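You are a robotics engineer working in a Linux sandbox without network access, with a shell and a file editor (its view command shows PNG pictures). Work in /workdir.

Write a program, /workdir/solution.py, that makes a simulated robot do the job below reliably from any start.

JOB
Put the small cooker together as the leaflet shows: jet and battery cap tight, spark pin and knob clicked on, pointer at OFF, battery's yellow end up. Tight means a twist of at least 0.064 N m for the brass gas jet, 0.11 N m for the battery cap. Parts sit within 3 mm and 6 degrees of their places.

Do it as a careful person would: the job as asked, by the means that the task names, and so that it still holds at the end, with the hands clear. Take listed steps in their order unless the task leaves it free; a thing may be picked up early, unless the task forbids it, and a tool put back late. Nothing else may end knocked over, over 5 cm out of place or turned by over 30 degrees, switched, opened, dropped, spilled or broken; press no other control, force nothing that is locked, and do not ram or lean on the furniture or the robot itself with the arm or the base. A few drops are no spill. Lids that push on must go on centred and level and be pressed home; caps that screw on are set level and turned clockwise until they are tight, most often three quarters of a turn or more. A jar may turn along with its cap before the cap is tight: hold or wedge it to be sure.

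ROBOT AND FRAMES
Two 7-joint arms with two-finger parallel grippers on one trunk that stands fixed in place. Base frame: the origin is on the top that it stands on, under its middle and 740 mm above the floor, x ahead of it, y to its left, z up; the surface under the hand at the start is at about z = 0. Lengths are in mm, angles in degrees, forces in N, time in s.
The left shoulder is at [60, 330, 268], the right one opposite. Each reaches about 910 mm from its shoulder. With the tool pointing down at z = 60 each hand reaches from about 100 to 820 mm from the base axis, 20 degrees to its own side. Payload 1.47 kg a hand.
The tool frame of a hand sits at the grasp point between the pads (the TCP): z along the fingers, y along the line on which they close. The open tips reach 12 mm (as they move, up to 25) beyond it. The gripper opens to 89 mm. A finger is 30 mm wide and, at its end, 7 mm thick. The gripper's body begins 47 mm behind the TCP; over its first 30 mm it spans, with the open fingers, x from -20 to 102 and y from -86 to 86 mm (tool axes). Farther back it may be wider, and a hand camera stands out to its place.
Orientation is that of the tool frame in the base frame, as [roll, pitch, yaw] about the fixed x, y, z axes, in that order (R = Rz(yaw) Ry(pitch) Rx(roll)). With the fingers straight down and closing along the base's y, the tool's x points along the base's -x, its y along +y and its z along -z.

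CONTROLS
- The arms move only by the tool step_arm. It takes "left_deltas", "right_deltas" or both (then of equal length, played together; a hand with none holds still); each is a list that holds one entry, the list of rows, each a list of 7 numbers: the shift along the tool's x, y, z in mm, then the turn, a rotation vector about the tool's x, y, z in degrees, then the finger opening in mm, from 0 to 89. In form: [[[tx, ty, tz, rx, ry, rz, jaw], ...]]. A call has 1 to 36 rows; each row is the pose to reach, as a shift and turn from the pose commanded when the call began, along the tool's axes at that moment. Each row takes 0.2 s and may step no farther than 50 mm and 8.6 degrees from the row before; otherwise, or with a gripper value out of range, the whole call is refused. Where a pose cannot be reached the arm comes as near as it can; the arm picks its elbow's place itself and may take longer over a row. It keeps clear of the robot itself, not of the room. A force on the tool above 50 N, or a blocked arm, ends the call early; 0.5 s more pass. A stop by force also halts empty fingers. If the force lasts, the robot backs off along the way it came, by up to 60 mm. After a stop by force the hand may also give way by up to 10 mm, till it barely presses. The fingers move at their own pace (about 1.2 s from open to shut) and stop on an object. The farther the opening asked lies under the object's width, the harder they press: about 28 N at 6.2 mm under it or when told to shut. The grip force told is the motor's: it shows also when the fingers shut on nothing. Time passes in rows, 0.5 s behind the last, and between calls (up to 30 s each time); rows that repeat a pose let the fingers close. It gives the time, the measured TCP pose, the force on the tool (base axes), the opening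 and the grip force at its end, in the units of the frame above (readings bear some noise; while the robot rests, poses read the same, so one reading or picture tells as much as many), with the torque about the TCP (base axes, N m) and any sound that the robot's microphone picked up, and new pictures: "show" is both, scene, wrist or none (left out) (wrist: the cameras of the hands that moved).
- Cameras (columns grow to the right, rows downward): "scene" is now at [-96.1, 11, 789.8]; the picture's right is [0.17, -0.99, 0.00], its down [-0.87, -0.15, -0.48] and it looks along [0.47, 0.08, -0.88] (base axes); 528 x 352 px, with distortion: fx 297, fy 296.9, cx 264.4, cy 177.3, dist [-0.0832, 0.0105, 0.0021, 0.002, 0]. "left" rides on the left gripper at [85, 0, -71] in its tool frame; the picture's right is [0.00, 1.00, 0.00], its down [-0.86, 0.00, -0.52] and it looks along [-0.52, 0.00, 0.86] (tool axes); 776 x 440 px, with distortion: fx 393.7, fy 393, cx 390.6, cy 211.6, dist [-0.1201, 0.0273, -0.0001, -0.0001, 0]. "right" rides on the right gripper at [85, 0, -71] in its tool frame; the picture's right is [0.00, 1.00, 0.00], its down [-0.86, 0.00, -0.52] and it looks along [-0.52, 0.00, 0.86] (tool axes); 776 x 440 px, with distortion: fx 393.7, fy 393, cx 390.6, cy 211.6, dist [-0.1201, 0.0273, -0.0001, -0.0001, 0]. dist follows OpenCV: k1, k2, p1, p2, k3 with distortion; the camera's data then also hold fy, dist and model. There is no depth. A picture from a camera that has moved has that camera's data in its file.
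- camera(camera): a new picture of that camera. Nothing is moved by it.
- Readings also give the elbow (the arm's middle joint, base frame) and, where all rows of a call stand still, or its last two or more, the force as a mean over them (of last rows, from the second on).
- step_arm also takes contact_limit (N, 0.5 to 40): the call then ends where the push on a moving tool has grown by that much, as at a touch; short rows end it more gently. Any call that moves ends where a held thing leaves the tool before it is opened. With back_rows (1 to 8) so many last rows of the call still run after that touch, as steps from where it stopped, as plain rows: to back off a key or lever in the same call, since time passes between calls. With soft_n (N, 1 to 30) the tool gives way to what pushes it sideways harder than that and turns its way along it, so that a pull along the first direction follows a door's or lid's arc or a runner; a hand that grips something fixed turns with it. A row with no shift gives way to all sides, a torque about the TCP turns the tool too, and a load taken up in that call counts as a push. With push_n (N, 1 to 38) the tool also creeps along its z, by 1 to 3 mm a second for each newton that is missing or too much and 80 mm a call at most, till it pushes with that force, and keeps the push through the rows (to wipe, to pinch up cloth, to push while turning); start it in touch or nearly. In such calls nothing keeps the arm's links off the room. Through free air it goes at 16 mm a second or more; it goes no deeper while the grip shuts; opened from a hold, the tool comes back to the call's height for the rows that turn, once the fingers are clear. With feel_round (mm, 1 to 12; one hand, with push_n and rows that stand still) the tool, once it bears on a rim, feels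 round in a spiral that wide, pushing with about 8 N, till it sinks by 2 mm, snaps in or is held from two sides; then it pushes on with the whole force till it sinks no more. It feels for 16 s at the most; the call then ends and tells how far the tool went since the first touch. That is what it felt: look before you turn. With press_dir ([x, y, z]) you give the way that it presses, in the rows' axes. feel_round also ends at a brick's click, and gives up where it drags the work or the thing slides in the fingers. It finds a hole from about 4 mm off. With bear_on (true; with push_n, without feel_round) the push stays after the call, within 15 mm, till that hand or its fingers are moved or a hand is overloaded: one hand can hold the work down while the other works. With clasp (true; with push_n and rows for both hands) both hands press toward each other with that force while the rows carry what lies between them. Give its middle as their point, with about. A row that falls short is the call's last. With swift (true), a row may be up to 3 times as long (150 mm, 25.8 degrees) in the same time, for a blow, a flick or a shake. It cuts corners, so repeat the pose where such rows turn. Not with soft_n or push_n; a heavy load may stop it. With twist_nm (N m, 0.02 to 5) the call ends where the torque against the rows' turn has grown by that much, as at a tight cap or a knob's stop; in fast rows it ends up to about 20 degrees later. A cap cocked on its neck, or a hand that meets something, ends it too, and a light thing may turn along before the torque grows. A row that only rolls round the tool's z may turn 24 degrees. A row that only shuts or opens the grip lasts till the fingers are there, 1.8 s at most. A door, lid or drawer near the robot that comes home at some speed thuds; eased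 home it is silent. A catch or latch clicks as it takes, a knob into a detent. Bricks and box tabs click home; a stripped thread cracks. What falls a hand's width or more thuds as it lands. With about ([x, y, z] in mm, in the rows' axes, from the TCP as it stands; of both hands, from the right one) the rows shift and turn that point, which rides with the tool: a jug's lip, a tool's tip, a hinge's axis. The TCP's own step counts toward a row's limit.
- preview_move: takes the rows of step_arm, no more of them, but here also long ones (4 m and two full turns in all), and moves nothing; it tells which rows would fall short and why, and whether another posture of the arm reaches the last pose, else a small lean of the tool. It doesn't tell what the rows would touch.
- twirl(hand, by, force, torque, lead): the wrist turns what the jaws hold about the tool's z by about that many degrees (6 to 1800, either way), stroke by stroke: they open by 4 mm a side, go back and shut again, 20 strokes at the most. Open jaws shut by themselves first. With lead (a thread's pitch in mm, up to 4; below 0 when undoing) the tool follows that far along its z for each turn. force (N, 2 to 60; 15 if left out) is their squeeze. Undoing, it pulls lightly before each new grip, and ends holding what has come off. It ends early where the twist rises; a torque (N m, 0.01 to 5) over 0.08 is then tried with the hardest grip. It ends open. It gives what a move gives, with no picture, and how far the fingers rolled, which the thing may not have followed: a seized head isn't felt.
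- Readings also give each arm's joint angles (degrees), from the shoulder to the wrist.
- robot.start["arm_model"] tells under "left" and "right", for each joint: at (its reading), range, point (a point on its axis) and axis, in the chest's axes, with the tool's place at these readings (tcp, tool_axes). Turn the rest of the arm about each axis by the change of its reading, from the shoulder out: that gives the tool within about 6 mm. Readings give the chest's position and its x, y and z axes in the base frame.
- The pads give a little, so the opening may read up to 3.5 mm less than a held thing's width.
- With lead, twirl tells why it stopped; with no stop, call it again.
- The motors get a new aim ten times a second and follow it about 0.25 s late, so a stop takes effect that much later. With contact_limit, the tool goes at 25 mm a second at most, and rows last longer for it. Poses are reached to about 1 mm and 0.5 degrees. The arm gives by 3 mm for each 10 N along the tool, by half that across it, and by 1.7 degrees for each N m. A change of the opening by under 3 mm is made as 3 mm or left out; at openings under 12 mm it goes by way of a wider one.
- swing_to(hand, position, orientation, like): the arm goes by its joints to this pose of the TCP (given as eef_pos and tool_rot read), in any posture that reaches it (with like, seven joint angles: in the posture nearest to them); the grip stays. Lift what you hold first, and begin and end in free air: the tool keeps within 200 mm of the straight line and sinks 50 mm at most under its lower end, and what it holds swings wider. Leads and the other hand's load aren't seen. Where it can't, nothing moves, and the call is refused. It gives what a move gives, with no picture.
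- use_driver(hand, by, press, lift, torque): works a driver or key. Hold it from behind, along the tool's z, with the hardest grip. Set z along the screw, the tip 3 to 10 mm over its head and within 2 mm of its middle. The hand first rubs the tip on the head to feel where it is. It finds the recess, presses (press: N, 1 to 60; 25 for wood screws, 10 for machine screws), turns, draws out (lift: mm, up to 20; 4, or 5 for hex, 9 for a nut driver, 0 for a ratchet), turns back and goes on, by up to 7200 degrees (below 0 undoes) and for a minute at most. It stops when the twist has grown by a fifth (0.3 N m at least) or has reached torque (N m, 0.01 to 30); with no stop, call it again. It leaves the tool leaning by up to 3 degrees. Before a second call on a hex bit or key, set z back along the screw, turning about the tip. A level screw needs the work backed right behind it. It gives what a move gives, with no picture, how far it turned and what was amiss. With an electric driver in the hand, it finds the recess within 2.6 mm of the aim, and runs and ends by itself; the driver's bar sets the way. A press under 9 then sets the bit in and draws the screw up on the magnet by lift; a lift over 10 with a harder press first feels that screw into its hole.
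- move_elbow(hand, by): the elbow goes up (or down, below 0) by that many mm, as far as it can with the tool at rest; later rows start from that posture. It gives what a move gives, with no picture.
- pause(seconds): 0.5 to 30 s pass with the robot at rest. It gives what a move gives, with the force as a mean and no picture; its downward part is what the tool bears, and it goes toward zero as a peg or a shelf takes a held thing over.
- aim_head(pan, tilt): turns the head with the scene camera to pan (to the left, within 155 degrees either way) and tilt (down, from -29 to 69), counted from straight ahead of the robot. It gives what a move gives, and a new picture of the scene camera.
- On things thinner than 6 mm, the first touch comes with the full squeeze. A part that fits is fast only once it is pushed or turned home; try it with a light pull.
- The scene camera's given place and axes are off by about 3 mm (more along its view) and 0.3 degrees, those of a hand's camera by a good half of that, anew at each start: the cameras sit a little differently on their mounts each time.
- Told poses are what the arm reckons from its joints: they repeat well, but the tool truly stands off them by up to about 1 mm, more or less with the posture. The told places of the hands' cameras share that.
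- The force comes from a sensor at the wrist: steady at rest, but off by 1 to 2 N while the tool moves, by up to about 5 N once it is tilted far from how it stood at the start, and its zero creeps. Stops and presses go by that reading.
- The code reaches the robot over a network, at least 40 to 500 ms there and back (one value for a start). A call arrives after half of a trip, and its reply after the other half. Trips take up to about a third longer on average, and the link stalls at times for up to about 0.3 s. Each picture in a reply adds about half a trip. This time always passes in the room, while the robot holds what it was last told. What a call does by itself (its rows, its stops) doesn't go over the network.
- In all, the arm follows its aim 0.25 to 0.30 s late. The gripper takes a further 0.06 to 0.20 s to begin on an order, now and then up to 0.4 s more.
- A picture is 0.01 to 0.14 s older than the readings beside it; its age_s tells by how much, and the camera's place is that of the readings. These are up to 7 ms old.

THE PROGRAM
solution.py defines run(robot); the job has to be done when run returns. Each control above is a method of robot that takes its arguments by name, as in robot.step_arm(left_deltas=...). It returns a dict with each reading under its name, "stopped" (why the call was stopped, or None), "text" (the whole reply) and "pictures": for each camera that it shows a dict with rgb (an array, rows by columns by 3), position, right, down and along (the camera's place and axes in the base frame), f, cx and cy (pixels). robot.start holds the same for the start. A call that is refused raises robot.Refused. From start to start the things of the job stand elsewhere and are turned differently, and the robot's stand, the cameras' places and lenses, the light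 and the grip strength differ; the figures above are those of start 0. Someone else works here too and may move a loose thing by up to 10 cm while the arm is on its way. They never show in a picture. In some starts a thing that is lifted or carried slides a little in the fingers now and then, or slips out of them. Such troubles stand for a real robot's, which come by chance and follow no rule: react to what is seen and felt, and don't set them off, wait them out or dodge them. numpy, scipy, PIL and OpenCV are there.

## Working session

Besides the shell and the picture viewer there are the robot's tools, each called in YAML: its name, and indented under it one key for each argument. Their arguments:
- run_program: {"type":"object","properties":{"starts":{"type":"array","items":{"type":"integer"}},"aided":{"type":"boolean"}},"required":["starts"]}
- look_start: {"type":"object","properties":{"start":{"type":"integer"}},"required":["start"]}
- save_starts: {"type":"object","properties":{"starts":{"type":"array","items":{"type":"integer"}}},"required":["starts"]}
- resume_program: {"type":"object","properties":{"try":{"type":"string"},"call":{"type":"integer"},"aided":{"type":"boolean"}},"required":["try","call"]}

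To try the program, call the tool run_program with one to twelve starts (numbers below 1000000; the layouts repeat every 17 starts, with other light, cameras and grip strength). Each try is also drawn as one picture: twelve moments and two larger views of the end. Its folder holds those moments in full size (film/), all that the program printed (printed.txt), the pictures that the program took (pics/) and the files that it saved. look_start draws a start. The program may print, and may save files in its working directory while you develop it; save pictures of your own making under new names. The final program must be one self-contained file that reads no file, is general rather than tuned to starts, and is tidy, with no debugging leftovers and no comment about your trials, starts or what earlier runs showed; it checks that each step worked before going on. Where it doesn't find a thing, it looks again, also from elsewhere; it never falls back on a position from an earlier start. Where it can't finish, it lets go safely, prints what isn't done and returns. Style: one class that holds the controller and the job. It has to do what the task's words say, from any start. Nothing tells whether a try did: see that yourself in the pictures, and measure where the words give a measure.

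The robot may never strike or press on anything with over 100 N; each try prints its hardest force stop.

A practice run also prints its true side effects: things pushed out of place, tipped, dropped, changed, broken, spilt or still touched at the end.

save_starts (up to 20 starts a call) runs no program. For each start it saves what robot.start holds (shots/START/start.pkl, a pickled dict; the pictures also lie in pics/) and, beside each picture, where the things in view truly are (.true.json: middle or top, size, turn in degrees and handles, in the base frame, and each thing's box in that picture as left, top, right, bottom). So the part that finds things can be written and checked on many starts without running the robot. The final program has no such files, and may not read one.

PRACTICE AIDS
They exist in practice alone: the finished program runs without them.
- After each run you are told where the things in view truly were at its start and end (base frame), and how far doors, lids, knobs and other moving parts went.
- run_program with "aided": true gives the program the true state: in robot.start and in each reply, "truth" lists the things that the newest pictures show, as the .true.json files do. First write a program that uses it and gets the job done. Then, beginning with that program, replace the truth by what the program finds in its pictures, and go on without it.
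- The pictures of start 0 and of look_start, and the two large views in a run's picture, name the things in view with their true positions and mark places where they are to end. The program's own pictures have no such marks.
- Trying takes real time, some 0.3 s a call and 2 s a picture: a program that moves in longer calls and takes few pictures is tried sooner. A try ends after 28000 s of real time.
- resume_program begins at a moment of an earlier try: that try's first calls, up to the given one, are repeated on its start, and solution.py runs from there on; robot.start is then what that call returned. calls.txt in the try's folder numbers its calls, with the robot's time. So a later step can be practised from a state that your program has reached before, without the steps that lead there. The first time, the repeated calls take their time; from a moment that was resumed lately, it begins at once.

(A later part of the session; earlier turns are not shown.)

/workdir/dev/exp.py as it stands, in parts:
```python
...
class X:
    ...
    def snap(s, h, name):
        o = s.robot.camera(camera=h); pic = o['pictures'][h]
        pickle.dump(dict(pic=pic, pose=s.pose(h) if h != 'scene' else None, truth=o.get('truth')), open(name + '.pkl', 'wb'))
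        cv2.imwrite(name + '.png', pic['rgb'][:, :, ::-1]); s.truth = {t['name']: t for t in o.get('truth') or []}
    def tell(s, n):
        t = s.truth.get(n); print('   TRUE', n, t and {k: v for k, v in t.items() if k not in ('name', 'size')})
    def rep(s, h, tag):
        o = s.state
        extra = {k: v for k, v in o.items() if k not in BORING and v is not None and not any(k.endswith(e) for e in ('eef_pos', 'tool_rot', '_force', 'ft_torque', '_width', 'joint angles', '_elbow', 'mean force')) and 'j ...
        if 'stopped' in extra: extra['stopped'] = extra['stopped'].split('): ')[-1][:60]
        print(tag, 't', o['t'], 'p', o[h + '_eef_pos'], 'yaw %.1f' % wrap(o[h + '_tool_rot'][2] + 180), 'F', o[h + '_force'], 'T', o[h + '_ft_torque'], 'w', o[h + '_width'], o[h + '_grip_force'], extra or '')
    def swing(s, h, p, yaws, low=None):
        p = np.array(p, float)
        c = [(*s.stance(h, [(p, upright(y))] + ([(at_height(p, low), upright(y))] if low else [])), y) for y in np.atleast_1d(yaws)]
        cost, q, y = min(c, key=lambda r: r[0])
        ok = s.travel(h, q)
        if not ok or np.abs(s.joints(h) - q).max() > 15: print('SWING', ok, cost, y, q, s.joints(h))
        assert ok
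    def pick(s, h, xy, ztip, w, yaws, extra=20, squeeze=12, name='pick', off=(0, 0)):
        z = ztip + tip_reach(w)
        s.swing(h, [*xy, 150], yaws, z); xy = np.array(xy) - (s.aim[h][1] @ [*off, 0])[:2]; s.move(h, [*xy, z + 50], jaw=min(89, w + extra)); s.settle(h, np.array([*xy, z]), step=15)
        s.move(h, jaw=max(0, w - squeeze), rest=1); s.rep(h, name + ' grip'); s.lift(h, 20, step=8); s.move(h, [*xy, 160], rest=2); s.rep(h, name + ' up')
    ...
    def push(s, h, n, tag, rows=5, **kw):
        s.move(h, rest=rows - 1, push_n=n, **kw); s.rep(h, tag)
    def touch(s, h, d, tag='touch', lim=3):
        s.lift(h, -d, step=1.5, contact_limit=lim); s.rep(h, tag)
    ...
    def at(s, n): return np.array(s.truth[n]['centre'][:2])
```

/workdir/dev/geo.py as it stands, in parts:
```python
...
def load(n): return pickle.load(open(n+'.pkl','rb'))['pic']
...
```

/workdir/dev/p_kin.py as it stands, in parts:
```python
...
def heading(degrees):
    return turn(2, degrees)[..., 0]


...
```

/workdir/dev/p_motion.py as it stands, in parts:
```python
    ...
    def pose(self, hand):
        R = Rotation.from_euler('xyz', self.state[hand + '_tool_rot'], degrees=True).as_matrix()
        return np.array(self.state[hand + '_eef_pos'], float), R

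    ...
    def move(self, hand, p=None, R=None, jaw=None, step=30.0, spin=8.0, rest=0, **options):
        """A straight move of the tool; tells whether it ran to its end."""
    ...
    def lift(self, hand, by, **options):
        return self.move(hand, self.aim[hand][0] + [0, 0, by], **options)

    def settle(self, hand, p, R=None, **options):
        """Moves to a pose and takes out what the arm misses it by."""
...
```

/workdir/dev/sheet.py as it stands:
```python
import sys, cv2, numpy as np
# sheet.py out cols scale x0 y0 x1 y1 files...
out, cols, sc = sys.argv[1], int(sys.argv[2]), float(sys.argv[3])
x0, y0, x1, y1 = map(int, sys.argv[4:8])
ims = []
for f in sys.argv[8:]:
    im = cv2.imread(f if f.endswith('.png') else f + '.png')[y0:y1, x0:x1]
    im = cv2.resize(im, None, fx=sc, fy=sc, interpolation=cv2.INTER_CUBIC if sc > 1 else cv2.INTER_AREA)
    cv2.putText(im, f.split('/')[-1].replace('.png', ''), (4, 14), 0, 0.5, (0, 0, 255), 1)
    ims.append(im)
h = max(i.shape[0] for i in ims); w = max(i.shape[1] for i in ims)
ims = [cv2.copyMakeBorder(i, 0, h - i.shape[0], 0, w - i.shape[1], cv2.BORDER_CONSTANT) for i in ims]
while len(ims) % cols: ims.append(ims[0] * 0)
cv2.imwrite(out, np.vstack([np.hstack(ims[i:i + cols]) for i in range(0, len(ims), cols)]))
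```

resume_program:
  try: "runs/014_start0"
  call: 105
  aided: true

```text
start 0: the program ran to its end; ended at 243 s after 24 calls; force stops 0; side effects: none; picture: runs/015_start0/film.png
truly, at the start (base frame, mm): small cooker body middle [281.0, 82.0, 45.0], turned -87.0 degrees; burner cup middle [225.0, 508.0, 25.0], turned -27.0 degrees; drip ring middle [380.0, -249.0, 10.0], turned -102.0 degrees; brass flame ring middle [222.0, 401.0, 14.0], turned 79.0 degrees; burner crown middle [238.0, 327.0, 13.0], turned -92.0 degrees; round pot stand middle [387.0, 403.0, 29.0], turned -92.0 degrees; knob collar middle [223.0, -148.0, 9.0], turned -176.0 degrees; ignition battery middle [400.0, -371.0, 29.0], turned -102.0 degrees; brass gas jet middle [263.0, -341.0, 14.0], turned 78.0 degrees; spark pin middle [331.0, -356.0, 26.0], turned 78.0 degrees; flame knob middle [235.0, -259.0, 18.0], turned -52.0 degrees; battery cap middle [200.0, -328.0, 17.0], turned 78.0 degrees; fittings tray middle [320.0, -267.0, 9.0], turned -102.0 degrees; leaflet middle [622.0, 71.0, 133.0], turned -87.0 degrees
truly, at the end (base frame, mm): small cooker body middle [281.0, 82.0, 45.0], turned -87.0 degrees; burner cup middle [279.0, 139.0, 71.0], turned 66.0 degrees; drip ring middle [380.0, -249.0, 10.0], turned -102.0 degrees; brass flame ring middle [222.0, 401.0, 14.0], turned 79.0 degrees; burner crown middle [238.0, 327.0, 13.0], turned -92.0 degrees; round pot stand middle [387.0, 403.0, 29.0], turned -92.0 degrees; knob collar middle [223.0, -148.0, 9.0], turned -176.0 degrees; ignition battery middle [399.0, -371.0, 29.0], turned -102.0 degrees; brass gas jet middle [279.0, 140.0, 66.0], turned -149.0 degrees; spark pin middle [316.0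, 142.0, 72.0], turned -1.0 degrees; flame knob middle [235.0, -258.0, 18.0], turned -52.0 degrees; battery cap middle [199.0, -327.0, 17.0], turned 78.0 degrees; fittings tray middle [320.0, -267.0, 9.0], turned -102.0 degrees; burner tray middle [341.0, 405.0, 7.0], turned -92.0 degrees; leaflet middle [622.0, 71.0, 133.0], turned -87.0 degrees
   TRUE small cooker body {'centre': [281.0, 82.0, 45.0], 'yaw': -87.0, 'tilt': 0, 'foot_top_z': [0.0, 90.0]}
   TRUE brass gas jet {'centre': [279.0, 140.0, 66.0], 'yaw': -149.0, 'tilt': 0, 'foot_top_z': [57.0, 76.0]}
   TRUE spark pin {'centre': [316.0, 142.0, 72.0], 'yaw': -1.0, 'tilt': 0, 'foot_top_z': [50.0, 93.0]}
cup grip t 223.2 p [225.1, 507.8, 54.0] yaw 90.0 F [0.3, 0.0, 0.2] T [-0.01, 0.03, 0.01] w 58.1 27.1 
cup up t 226.0 p [224.8, 508.3, 159.7] yaw 90.0 F [0.4, 0.2, -1.1] T [-0.04, 0.07, 0.0] w 58.1 27.5 
   TRUE burner cup {'centre': [225.0, 509.0, 131.0], 'yaw': -26.0, 'tilt': 0, 'foot_top_z': [110.0, 151.0]}
   TRUE burner cup {'centre': [280.0, 139.0, 96.0], 'yaw': 66.0, 'tilt': 0, 'foot_top_z': [75.0, 116.0]}
touch t 238.2 p [278.9, 140.0, 100.0] yaw -177.2 F [0.2, 0.3, 0.4] T [-0.04, 0.03, 0.0] w 58.1 27.1 {'stopped': 'the force on the tool changed by as much as was asked; the c'}
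   TRUE burner cup {'centre': [279.0, 139.0, 71.0], 'yaw': 66.0, 'tilt': 0, 'foot_top_z': [50.0, 91.0]}
push t 239.9 p [279.0, 139.9, 100.0] yaw -177.2 F [-0.8, 0.8, 2.7] T [0.03, 0.05, 0.02] w 58.1 27.4 
   TRUE burner cup {'centre': [279.0, 139.0, 71.0], 'yaw': 66.0, 'tilt': 0, 'foot_top_z': [50.0, 91.0]}
   TRUE small cooker body {'centre': [281.0, 82.0, 45.0], 'yaw': -87.0, 'tilt': 0, 'foot_top_z': [0.0, 90.0]}
   TRUE burner cup {'centre': [279.0, 139.0, 71.0], 'yaw': 66.0, 'tilt': 0, 'foot_top_z': [50.0, 91.0]}
   TRUE spark pin {'centre': [316.0, 142.0, 72.0], 'yaw': -1.0, 'tilt': 0, 'foot_top_z': [50.0, 93.0]}
```

```bash
cd /workdir/runs/015_start0; python ../../dev/sheet.py /tmp/a.png 2 1 0 0 776 440 x0 cup_held cup_over cup_touch cup_done; tail -2 calls.txt; cd ../004_start0; python ../../dev/sheet.py /tmp/b.png 2 1 0 0 776 440 drip_45 drip_top knob_31 knob_top bat_55 valve_55
```

```text
128 242.4 s step_arm
129 242.5 s camera
```

View /tmp/a.png

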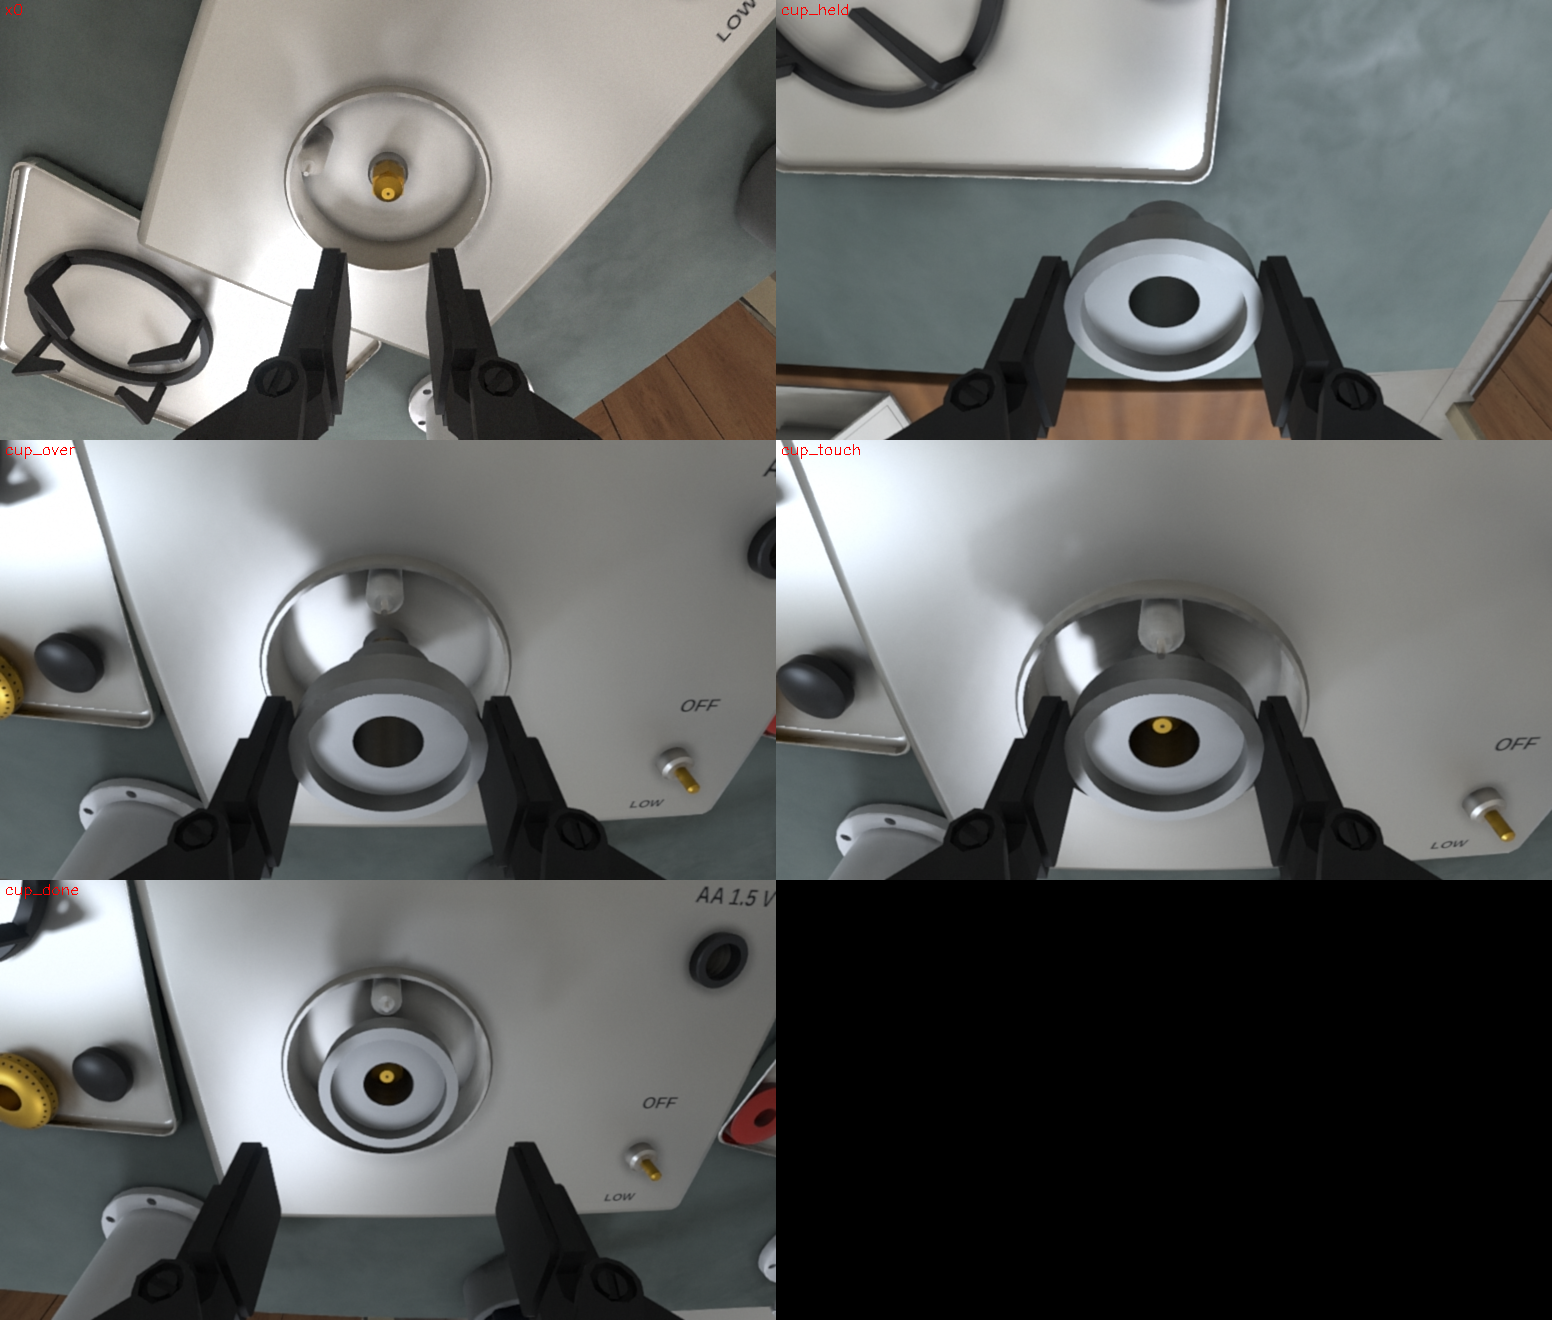

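View /tmp/b.png

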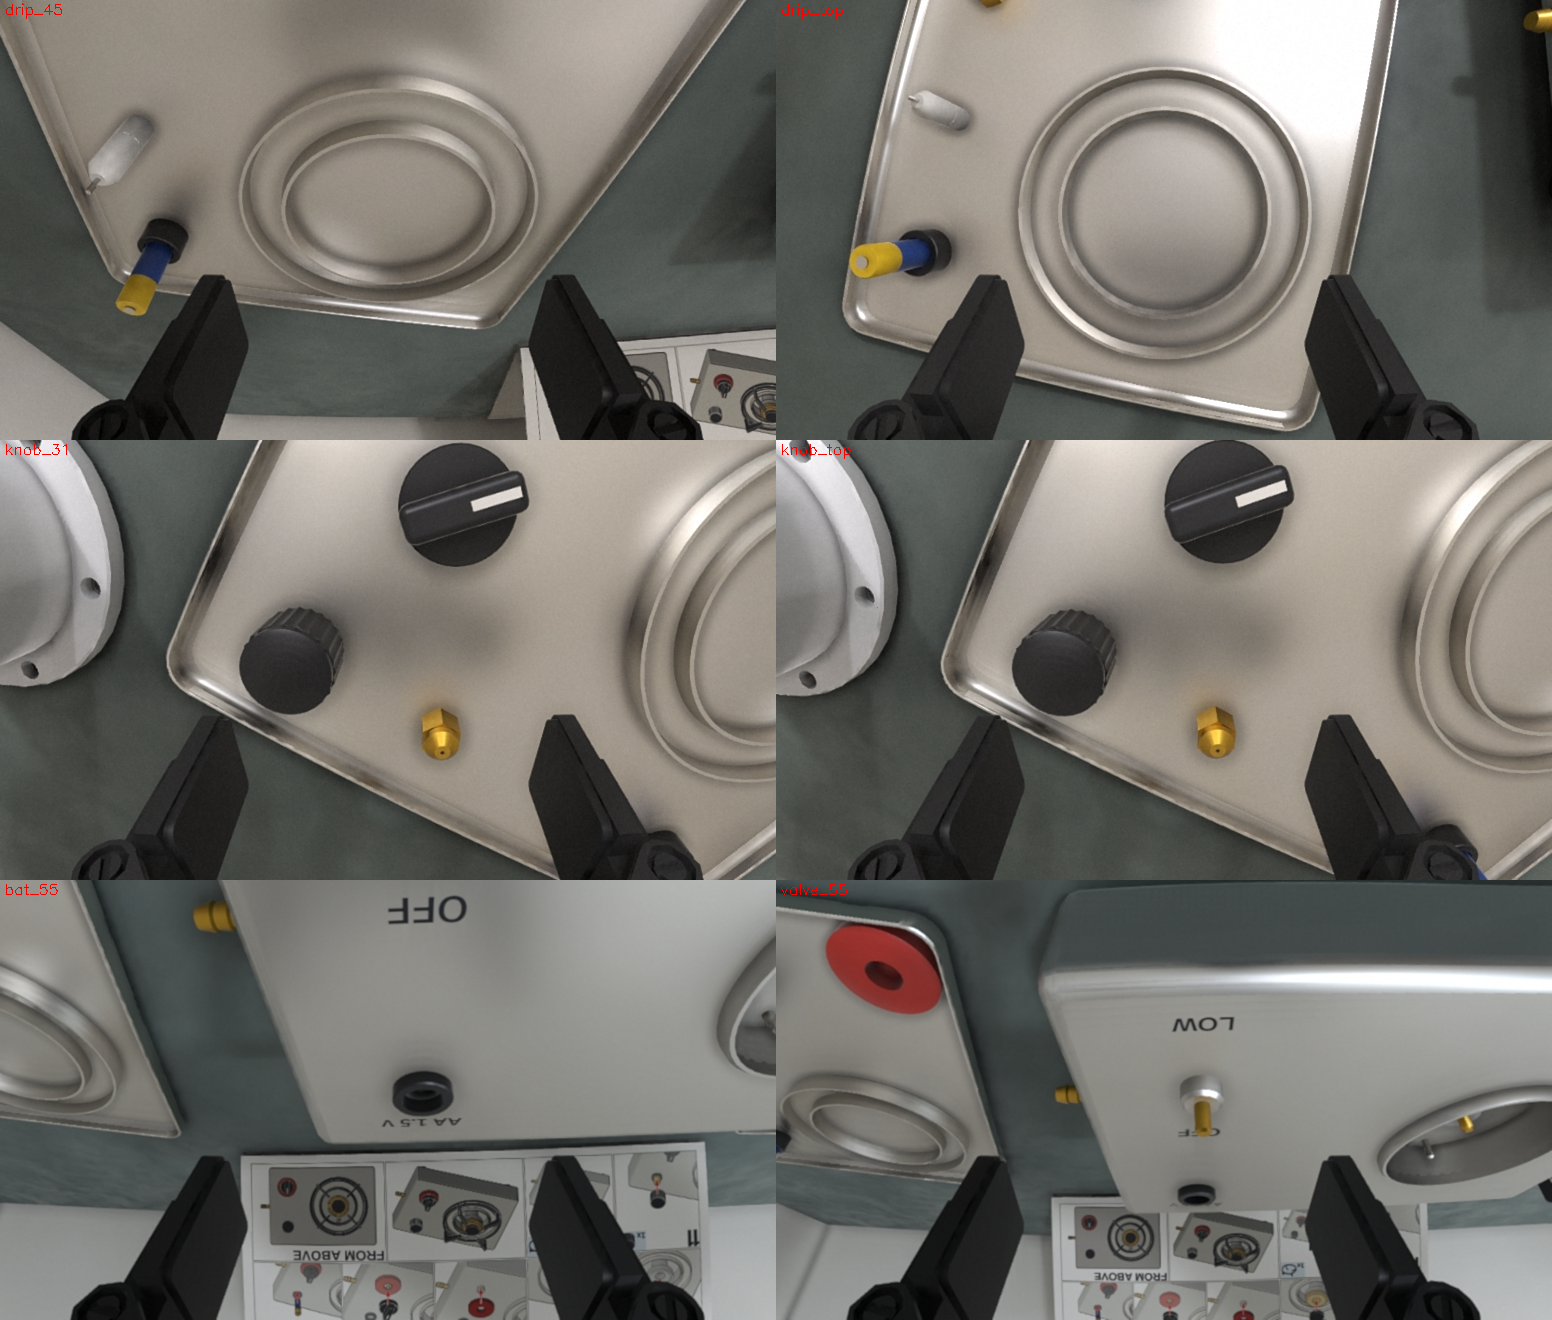

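```bash
cd /workdir/dev; cat > e1.py <<'E'
ANY = np.arange(0, 360, 30)
def run(robot):
    b = X(robot); W = np.array([279.0, 139.7])
    b.swing('left', [330, 430, 250], ANY)
    h = 'right'
    C = np.array([380., -249])
    # tool yaw 0: tool y = +y base. grip the wall on the -y side
    yaw = 0
    P = C - 68.2 * heading(yaw + 90)[:2]
    b.swing(h, [*P, 150], [yaw], 30); b.move(h, [*P, 70], jaw=13); b.snap(h, 'drip_pre'); b.settle(h, np.array([*P, 7.5 + 25]), step=10); b.rep(h, 'down')
    b.move(h, jaw=0, rest=2); b.rep(h, 'grip'); b.snap(h, 'drip_grip'); b.tell('drip ring')
    b.lift(h, 20, step=6); b.move(h, [*P, 160], rest=2); b.rep(h, 'up'); b.snap(h, 'drip_held'); b.tell('drip ring')
    off = b.at('drip ring') - b.pose(h)[0][:2]; print(off)
    P = W - off
    b.move(h, [*P, 160], step=25); b.settle(h, np.array([*P, 128])); b.snap(h, 'drip_over'); b.tell('drip ring')
    b.touch(h, 40, lim=2); b.snap(h, 'drip_touch'); b.tell('drip ring')
    b.move(h, jaw=13, rest=2); b.rep(h, 'open'); b.lift(h, 60); b.snap(h, 'drip_done'); b.tell('drip ring'); b.tell('small cooker body')
    b.swing(h, [330, -300, 220], ANY)
    h = 'left'
    b.pick(h, (222, 401), 14, 58, ANY, squeeze=58, name='fr'); b.snap(h, 'fr_held'); b.tell('brass flame ring')
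    b.swing(h, [*W, 170], [3, 183]); b.settle(h, np.array([*W, 135])); b.snap(h, 'fr_over'); b.tell('brass flame ring')
    b.touch(h, 40); b.snap(h, 'fr_touch'); b.tell('brass flame ring')
    b.push(h, 3, 'push'); b.snap(h, 'fr_push'); b.tell('brass flame ring'); b.tell('small cooker body')
    b.move(h, jaw=70, rest=1); b.lift(h, 60); b.snap(h, 'fr_done'); b.tell('brass flame ring')
    b.pick(h, (238, 327), 12, 38, ANY, squeeze=58, name='crown'); b.snap(h, 'cr_held'); b.tell('burner crown')
    b.swing(h, [*W, 180], [3, 183]); b.settle(h, np.array([*W, 150])); b.snap(h, 'cr_over'); b.tell('burner crown')
    b.touch(h, 40); b.snap(h, 'cr_touch'); b.tell('burner crown')
    b.push(h, 3, 'push'); b.snap(h, 'cr_push'); b.tell('burner crown'); b.tell('small cooker body')
    b.move(h, jaw=55, rest=1); b.lift(h, 60); b.snap(h, 'cr_done'); b.tell('burner crown')
E
./mk
```

```text
(no output)
```

resume_program:
  try: "runs/015_start0"
  call: 128
  aided: true

```text
start 0: the program ran to its end; ended at 341 s after 77 calls; force stops 0; side effects: none; picture: runs/016_start0/film.png
truly, at the start (base frame, mm): small cooker body middle [281.0, 82.0, 45.0], turned -87.0 degrees; burner cup middle [225.0, 508.0, 25.0], turned -27.0 degrees; drip ring middle [380.0, -249.0, 10.0], turned -102.0 degrees; brass flame ring middle [222.0, 401.0, 14.0], turned 79.0 degrees; burner crown middle [238.0, 327.0, 13.0], turned -92.0 degrees; round pot stand middle [387.0, 403.0, 29.0], turned -92.0 degrees; knob collar middle [223.0, -148.0, 9.0], turned -176.0 degrees; ignition battery middle [400.0, -371.0, 29.0], turned -102.0 degrees; brass gas jet middle [263.0, -341.0, 14.0], turned 78.0 degrees; spark pin middle [331.0, -356.0, 26.0], turned 78.0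 degrees; flame knob middle [235.0, -259.0, 18.0], turned -52.0 degrees; battery cap middle [200.0, -328.0, 17.0], turned 78.0 degrees; fittings tray middle [320.0, -267.0, 9.0], turned -102.0 degrees; leaflet middle [622.0, 71.0, 133.0], turned -87.0 degrees
truly, at the end (base frame, mm): small cooker body middle [281.0, 82.0, 45.0], turned -87.0 degrees; burner cup middle [279.0, 139.0, 71.0], turned 66.0 degrees; drip ring middle [278.0, 140.0, 76.0], turned -102.0 degrees; brass flame ring middle [280.0, 139.0, 94.0], turned -9.0 degrees; burner crown middle [281.0, 139.0, 105.0], turned 31.0 degrees; round pot stand middle [387.0, 403.0, 29.0], turned -92.0 degrees; knob collar middle [223.0, -148.0, 9.0], turned -176.0 degrees; ignition battery middle [399.0, -371.0, 29.0], turned -102.0 degrees; spark pin middle [316.0, 142.0, 72.0], turned -1.0 degrees; flame knob middle [235.0, -258.0, 18.0], turned -52.0 degrees; battery cap middle [199.0, -327.0, 17.0], turned 78.0 degrees; fittings tray middle [320.0, -267.0, 9.0], turned -102.0 degrees; burner tray middle [341.0, 405.0, 7.0], turned -92.0 degrees; leaflet middle [622.0, 71.0, 133.0], turned -87.0 degrees
  TRUE drip ring {'centre': [278.0, 140.0, 76.0], 'yaw': -102.0, 'tilt': 0, 'foot_top_z': [70.0, 82.0]}
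   TRUE small cooker body {'centre': [281.0, 82.0, 45.0], 'yaw': -87.0, 'tilt': 0, 'foot_top_z': [0.0, 90.0]}
fr grip t 286.4 p [222.5, 400.1, 35.4] yaw -90.0 F [0.1, 0.4, 0.1] T [-0.08, 0.02, 0.01] w 56.6 27.4 
fr up t 289.4 p [221.6, 400.9, 160.1] yaw -89.9 F [0.3, 0.2, -1.9] T [-0.03, 0.02, 0.0] w 56.6 27.5 
   TRUE brass flame ring {'centre': [223.0, 401.0, 138.0], 'yaw': 78.0, 'tilt': 0, 'foot_top_z': [129.0, 148.0]}
   TRUE brass flame ring {'centre': [279.0, 139.0, 113.0], 'yaw': -9.0, 'tilt': 0, 'foot_top_z': [104.0, 123.0]}
touch t 306.4 p [278.8, 139.5, 115.5] yaw -177.1 F [0.0, 0.0, -1.7] T [0.0, -0.01, 0.01] w 56.6 28.0 {'stopped': 'the force on the tool changed by as much as was asked; the c'}
   TRUE brass flame ring {'centre': [279.0, 139.0, 94.0], 'yaw': -9.0, 'tilt': 0, 'foot_top_z': [84.0, 103.0]}
push t 308.2 p [279.2, 139.2, 115.2] yaw -177.1 F [0.2, 0.3, 0.8] T [-0.06, 0.01, 0.0] w 56.6 27.1 
   TRUE brass flame ring {'centre': [279.0, 139.0, 94.0], 'yaw': -9.0, 'tilt': 0, 'foot_top_z': [84.0, 103.0]}
   TRUE small cooker body {'centre': [281.0, 82.0, 45.0], 'yaw': -87.0, 'tilt': 0, 'foot_top_z': [0.0, 90.0]}
   TRUE brass flame ring {'centre': [279.0, 139.0, 94.0], 'yaw': -9.0, 'tilt': 0, 'foot_top_z': [84.0, 103.0]}
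crown grip t 320.0 p [237.8, 327.2, 35.7] yaw 60.1 F [0.1, 0.0, 0.5] T [0.01, 0.04, 0.0] w 37.6 28.2 
crown up t 323.0 p [238.1, 326.5, 159.9] yaw 60.2 F [0.1, 0.3, -1.0] T [-0.03, 0.01, 0.0] w 37.6 27.5 
   TRUE burner crown {'centre': [239.0, 326.0, 137.0], 'yaw': -92.0, 'tilt': 0, 'foot_top_z': [128.0, 145.0]}
   TRUE burner crown {'centre': [281.0, 139.0, 127.0], 'yaw': 31.0, 'tilt': 0, 'foot_top_z': [118.0, 135.0]}
touch t 336.4 p [279.9, 139.2, 133.7] yaw -177.0 F [0.1, 0.3, -0.8] T [-0.05, 0.01, -0.01] w 37.6 27.8 {'stopped': 'the force on the tool changed by as much as was asked; the c'}
   TRUE burner crown {'centre': [281.0, 139.0, 111.0], 'yaw': 31.0, 'tilt': 0, 'foot_top_z': [102.0, 119.0]}
push t 338.1 p [279.6, 139.1, 127.5] yaw -177.0 F [-0.3, 0.1, 0.2] T [0.0, 0.01, 0.0] w 37.6 28.0 
   TRUE burner crown {'centre': [281.0, 139.0, 105.0], 'yaw': 31.0, 'tilt': 0, 'foot_top_z': [96.0, 113.0]}
   TRUE small cooker body {'centre': [281.0, 82.0, 45.0], 'yaw': -87.0, 'tilt': 0, 'foot_top_z': [0.0, 90.0]}
   TRUE burner crown {'centre': [281.0, 139.0, 105.0], 'yaw': 31.0, 'tilt': 0, 'foot_top_z': [96.0, 113.0]}
```

```bash
cd /workdir/runs/016_start0; head -22 printed.txt; python ../../dev/sheet.py /tmp/a.png 2 1 0 0 776 440 drip_pre drip_grip drip_held drip_over drip_touch drip_done; tail -2 calls.txt;  python ../../dev/sheet.py /tmp/b.png 2 1 0 0 776 440 fr_held fr_over fr_done cr_held cr_over cr_done
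```

```text
down t 252.6 p [380.2, -317.1, 33.3] yaw -0.1 F [0.1, 0.3, 4.8] T [0.08, -0.01, 0.03] w 13.3 0.1 
grip t 254.3 p [380.1, -317.4, 33.1] yaw 0.0 F [-0.5, -0.3, 5.0] T [0.02, -0.11, 0.07] w 4.6 25.9 
   TRUE drip ring {'centre': [380.0, -251.0, 10.0], 'yaw': -102.0, 'tilt': 0, 'foot_top_z': [4.0, 16.0]}
up t 257.7 p [379.8, -316.8, 160.1] yaw 0.0 F [-0.3, 0.1, -0.8] T [-0.05, -0.05, 0.0] w 4.6 26.0 
   TRUE drip ring {'centre': [380.0, -250.0, 136.0], 'yaw': -102.0, 'tilt': 1, 'foot_top_z': [130.0, 143.0]}
[ 0.2 66.8]
   TRUE drip ring {'centre': [278.0, 139.0, 103.0], 'yaw': -102.0, 'tilt': 1, 'foot_top_z': [96.0, 111.0]}
touch t 270.2 p [278.6, 72.3, 99.2] yaw -0.1 F [-0.2, 0.4, 0.3] T [-0.06, -0.03, 0.01] w 4.6 25.8 {'stopped': 'the force on the tool changed by as much as was asked; the c'}
   TRUE drip ring {'centre': [278.0, 139.0, 76.0], 'yaw': -102.0, 'tilt': 0, 'foot_top_z': [70.0, 82.0]}
open t 271.8 p [278.7, 72.4, 99.6] yaw -0.1 F [0.1, 0.2, 1.3] T [0.0, -0.06, 0.01] w 12.9 0.0 
   TRUE drip ring {'centre': [278.0, 140.0, 76.0], 'yaw': -102.0, 'tilt': 0, 'foot_top_z': [70.0, 82.0]}
   TRUE small cooker body {'centre': [281.0, 82.0, 45.0], 'yaw': -87.0, 'tilt': 0, 'foot_top_z': [0.0, 90.0]}
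fr grip t 286.4 p [222.5, 400.1, 35.4] yaw -90.0 F [0.1, 0.4, 0.1] T [-0.08, 0.02, 0.01] w 56.6 27.4 
fr up t 289.4 p [221.6, 400.9, 160.1] yaw -89.9 F [0.3, 0.2, -1.9] T [-0.03, 0.02, 0.0] w 56.6 27.5 
   TRUE brass flame ring {'centre': [223.0, 401.0, 138.0], 'yaw': 78.0, 'tilt': 0, 'foot_top_z': [129.0, 148.0]}
   TRUE brass flame ring {'centre': [279.0, 139.0, 113.0], 'yaw': -9.0, 'tilt': 0, 'foot_top_z': [104.0, 123.0]}
touch t 306.4 p [278.8, 139.5, 115.5] yaw -177.1 F [0.0, 0.0, -1.7] T [0.0, -0.01, 0.01] w 56.6 28.0 {'stopped': 'the force on the tool changed by as much as was asked; the c'}
   TRUE brass flame ring {'centre': [279.0, 139.0, 94.0], 'yaw': -9.0, 'tilt': 0, 'foot_top_z': [84.0, 103.0]}
push t 308.2 p [279.2, 139.2, 115.2] yaw -177.1 F [0.2, 0.3, 0.8] T [-0.06, 0.01, 0.0] w 56.6 27.1 
   TRUE brass flame ring {'centre': [279.0, 139.0, 94.0], 'yaw': -9.0, 'tilt': 0, 'foot_top_z': [84.0, 103.0]}
   TRUE small cooker body {'centre': [281.0, 82.0, 45.0], 'yaw': -87.0, 'tilt': 0, 'foot_top_z': [0.0, 90.0]}
   TRUE brass flame ring {'centre': [279.0, 139.0, 94.0], 'yaw': -9.0, 'tilt': 0, 'foot_top_z': [84.0, 103.0]}
200 340.6 s step_arm
201 340.7 s camera
```

View /tmp/a.png

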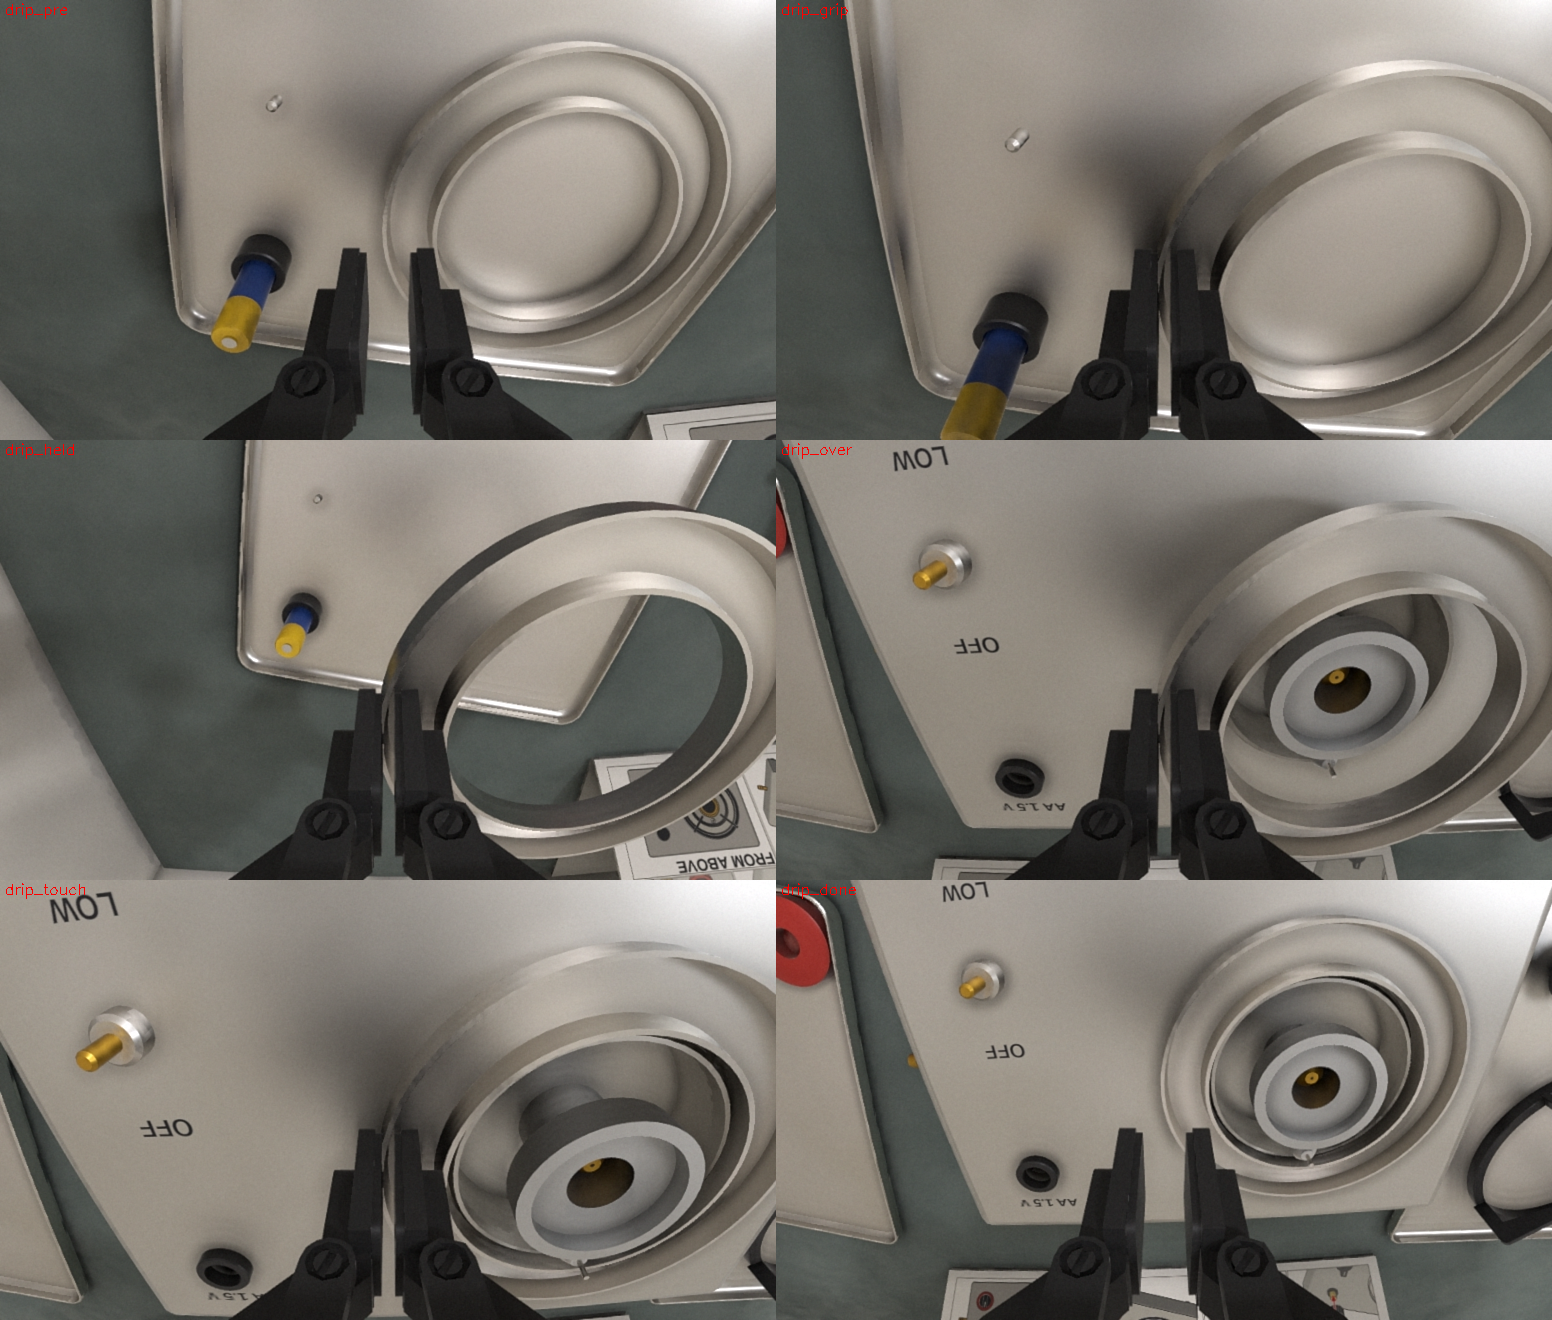

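View /tmp/b.png

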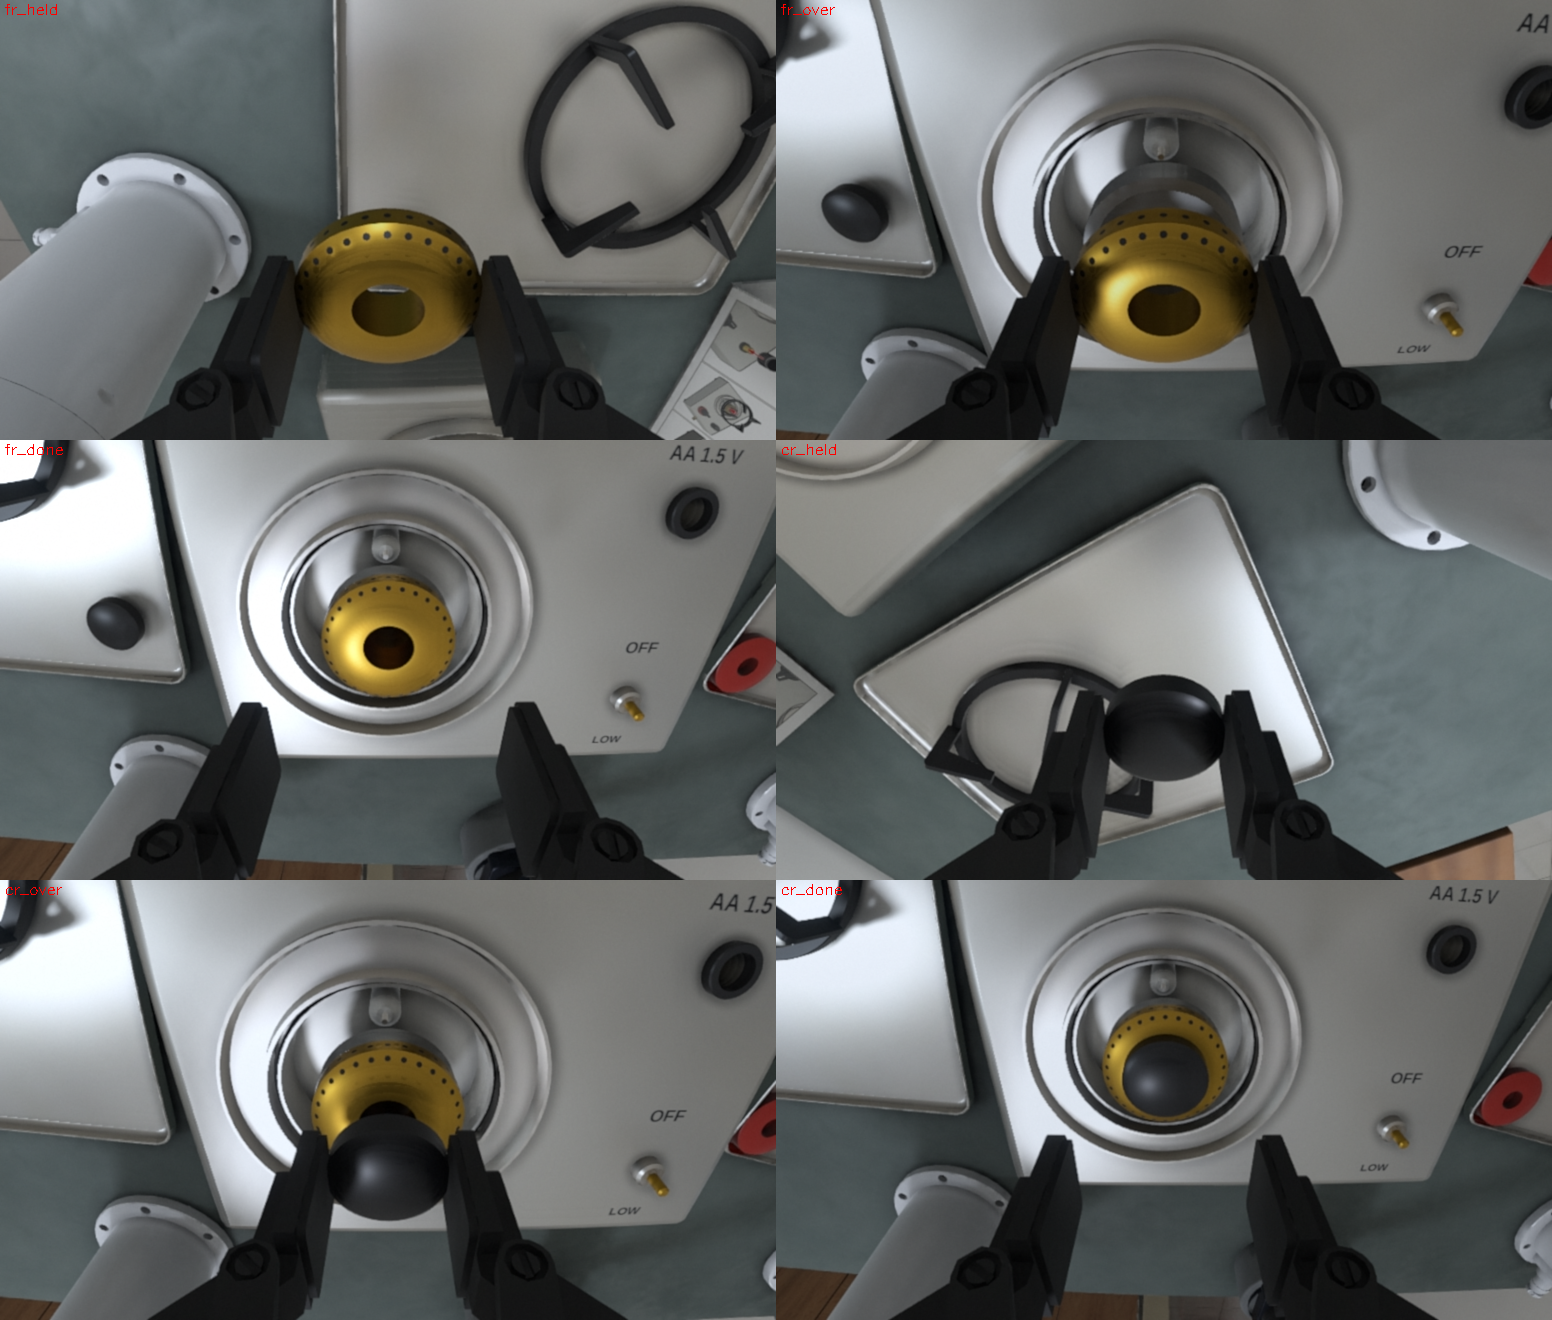

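```bash
cd /workdir; python - <<'E'
import json, glob, numpy as np
for s in range(17):
    T={}
    for f in glob.glob(f'shots/{s}/pics/*.true.json'):
        for t in json.load(open(f))['things']: T[t['name']]=t
    out=[]
    for tray,names in (('fittings tray',['knob collar','flame knob','drip ring','battery cap']),('burner tray',['round pot stand','burner crown','brass flame ring','burner cup'])):
        tr=T.get(tray)
        if not tr: out.append('no '+tray); continue
        a=np.radians(tr['yaw']); R=np.array([[np.cos(a),np.sin(a)],[-np.sin(a),np.cos(a)]])
        out.append('| yaw %4d'%tr['yaw'])
        for n in names:
            if n in T: 
                v=R@(np.array(T[n]['centre'][:2])-tr['centre'][:2]); out.append('%s(%4.0f,%4.0f)z%.0f t%d'%(n.split()[-1][:5],v[0],v[1],T[n]['foot_top_z'][0],T[n]['tilt']))
            else: out.append(n.split()[-1]+' ?')
    print(s,' '.join(out))
print(T['fittings tray'],T['burner tray'])
E
```

```text
0 | yaw -102 colla( -96,-120)z4 t0 knob(  10, -85)z4 t0 ring( -30,  55)z4 t0 cap(  85,-105)z4 t0 no burner tray
1 | yaw  -87 colla( -81, -82)z4 t0 knob(  10, -86)z4 t0 ring( -29,  55)z4 t0 cap(  85,-106)z4 t0 | yaw  -90 stand(   0,  45)z4 t0 crown(  82,-100)z4 t0 ring(   5,-122)z3 t2 cup(-144,-142)z0 t0
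2 | yaw  -90 colla( -77,-121)z4 t0 knob(   7,-115)z4 t0 ring( -30,  55)z4 t0 cap(  85,-105)z4 t0 | yaw  -80 stand(   1,  45)z4 t0 crown(  82,-101)z4 t0 ring(   8,-100)z4 t0 cup(-118,-168)z0 t0
3 | yaw  -96 colla( -72, -85)z4 t0 knob(  11, -84)z4 t0 ring( -31,  55)z4 t0 cap(  86,-104)z4 t0 | yaw  -90 stand(   0,  45)z4 t0 crown(  82,-100)z4 t0 ring(-149,-135)z-2 t7 cup( -20,-221)z0 t0
4 | yaw  -90 colla( -74, -64)z4 t0 knob(  10, -85)z4 t0 ring( -30,  55)z4 t0 cap(  85,-105)z4 t0 | yaw  -90 stand(   0,  45)z4 t0 crown(  82,-100)z4 t0 ring( -22, -98)z4 t0 cup( -68,-269)z0 t0
5 | yaw  -85 colla( -83,-106)z4 t0 knob(  33, -84)z4 t0 ring( -30,  55)z4 t0 cap(  85,-105)z4 t0 | yaw  -90 stand(   0,  45)z4 t0 crown(  82,-100)z4 t0 ring(   8,-100)z4 t0 cup(-113,-229)z0 t0
6 | yaw  -90 colla( -66,-111)z4 t0 knob(  12, -70)z4 t0 ring( -30,  55)z4 t0 cap(  85,-105)z4 t0 | yaw  -90 stand(   0,  45)z4 t0 crown(  82,-100)z4 t0 ring(   8,-100)z4 t0 cup ?
7 | yaw  -96 colla( -81,-118)z4 t0 knob(  -3, -86)z4 t0 ring( -31,  54)z4 t0 cap(  85,-105)z4 t0 | yaw  -90 stand(   0,  45)z4 t0 crown(  82,-100)z4 t0 ring(   8,-100)z4 t0 cup(-119,-198)z0 t0
8 | yaw  -89 colla( -72, -85)z4 t0 knob(  -6, -55)z4 t0 ring( -30,  55)z4 t0 cap ? | yaw  -90 stand(   0,  45)z4 t0 crown(  83, -99)z4 t0 ring(   6,-119)z3 t2 cup ?
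9 | yaw -104 colla( -66,-101)z4 t0 knob(  12, -74)z4 t0 ring( -30,  55)z4 t0 cap(  85,-105)z4 t0 | yaw  -90 stand(   0,  45)z4 t0 crown(  82,-100)z4 t0 ring(  -7,-247)z0 t0 cup( -89,-291)z0 t0
10 no fittings tray | yaw  -90 stand(   0,  45)z4 t0 crown(  82,-100)z4 t0 ring( -10,-266)z0 t0 cup( -78,-100)z4 t0
11 no fittings tray | yaw  -90 stand(   0,  45)z4 t0 crown(  82,-100)z4 t0 ring( -99,-123)z3 t4 cup(   6,-221)z0 t0
12 | yaw  -90 colla( -80,-121)z4 t0 knob(  10, -85)z4 t0 ring( -30,  55)z4 t0 cap(  85,-105)z4 t0 | yaw  -90 stand(   0,  45)z4 t0 crown ? ring(   7,-100)z4 t0 cup( -50,-184)z0 t0
13 | yaw  -91 colla( -89, -84)z4 t0 knob(   9, -86)z4 t0 ring( -40,  58)z4 t0 cap(  84,-107)z4 t0 | yaw  -90 stand(   0,  45)z4 t0 crown(  82,-100)z4 t0 ring(  -4,-304)z0 t0 cup(-152,-151)z0 t0
14 | yaw  -90 colla( -67, -64)z4 t0 knob(  21,-122)z4 t0 ring( -31,  55)z4 t0 cap(  85,-104)z4 t0 | yaw  -90 stand(   0,  45)z4 t0 crown ? ring( -16,-291)z0 t0 cup(-151,-268)z0 t0
15 | yaw  -93 colla( -72, -85)z4 t0 knob(  -7,-114)z4 t0 ring( -30,  56)z4 t0 cap(  86,-105)z4 t0 | yaw  -90 stand(   0,  45)z4 t0 crown(  82,-100)z4 t0 ring( -74, -92)z4 t0 cup( -30,-211)z0 t0
16 | yaw  -91 collar ? knob ? ring( -31,  55)z4 t0 cap ? | yaw  -94 stand(  -0,  45)z4 t0 crown ? ring( -34,-103)z4 t0 cup(-150,-108)z0 t0
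{'name': 'fittings tray', 'centre': [350.0, -338.0, 9.0], 'size': [250.0, 300.0, 18.0], 'yaw': -91.0, 'tilt': 0, 'foot_top_z': [0.0, 18.0], 'box': [-15, -24, 96, 91]} {'name': 'burner tray', 'centre': [319.0, 278.0, 7.0], 'size': [250.0, 300.0, 13.0], 'yaw': -94.0, 'tilt': 0, 'foot_top_z': [0.0, 13.0], 'box': [454, -37, 742, 62]}
```

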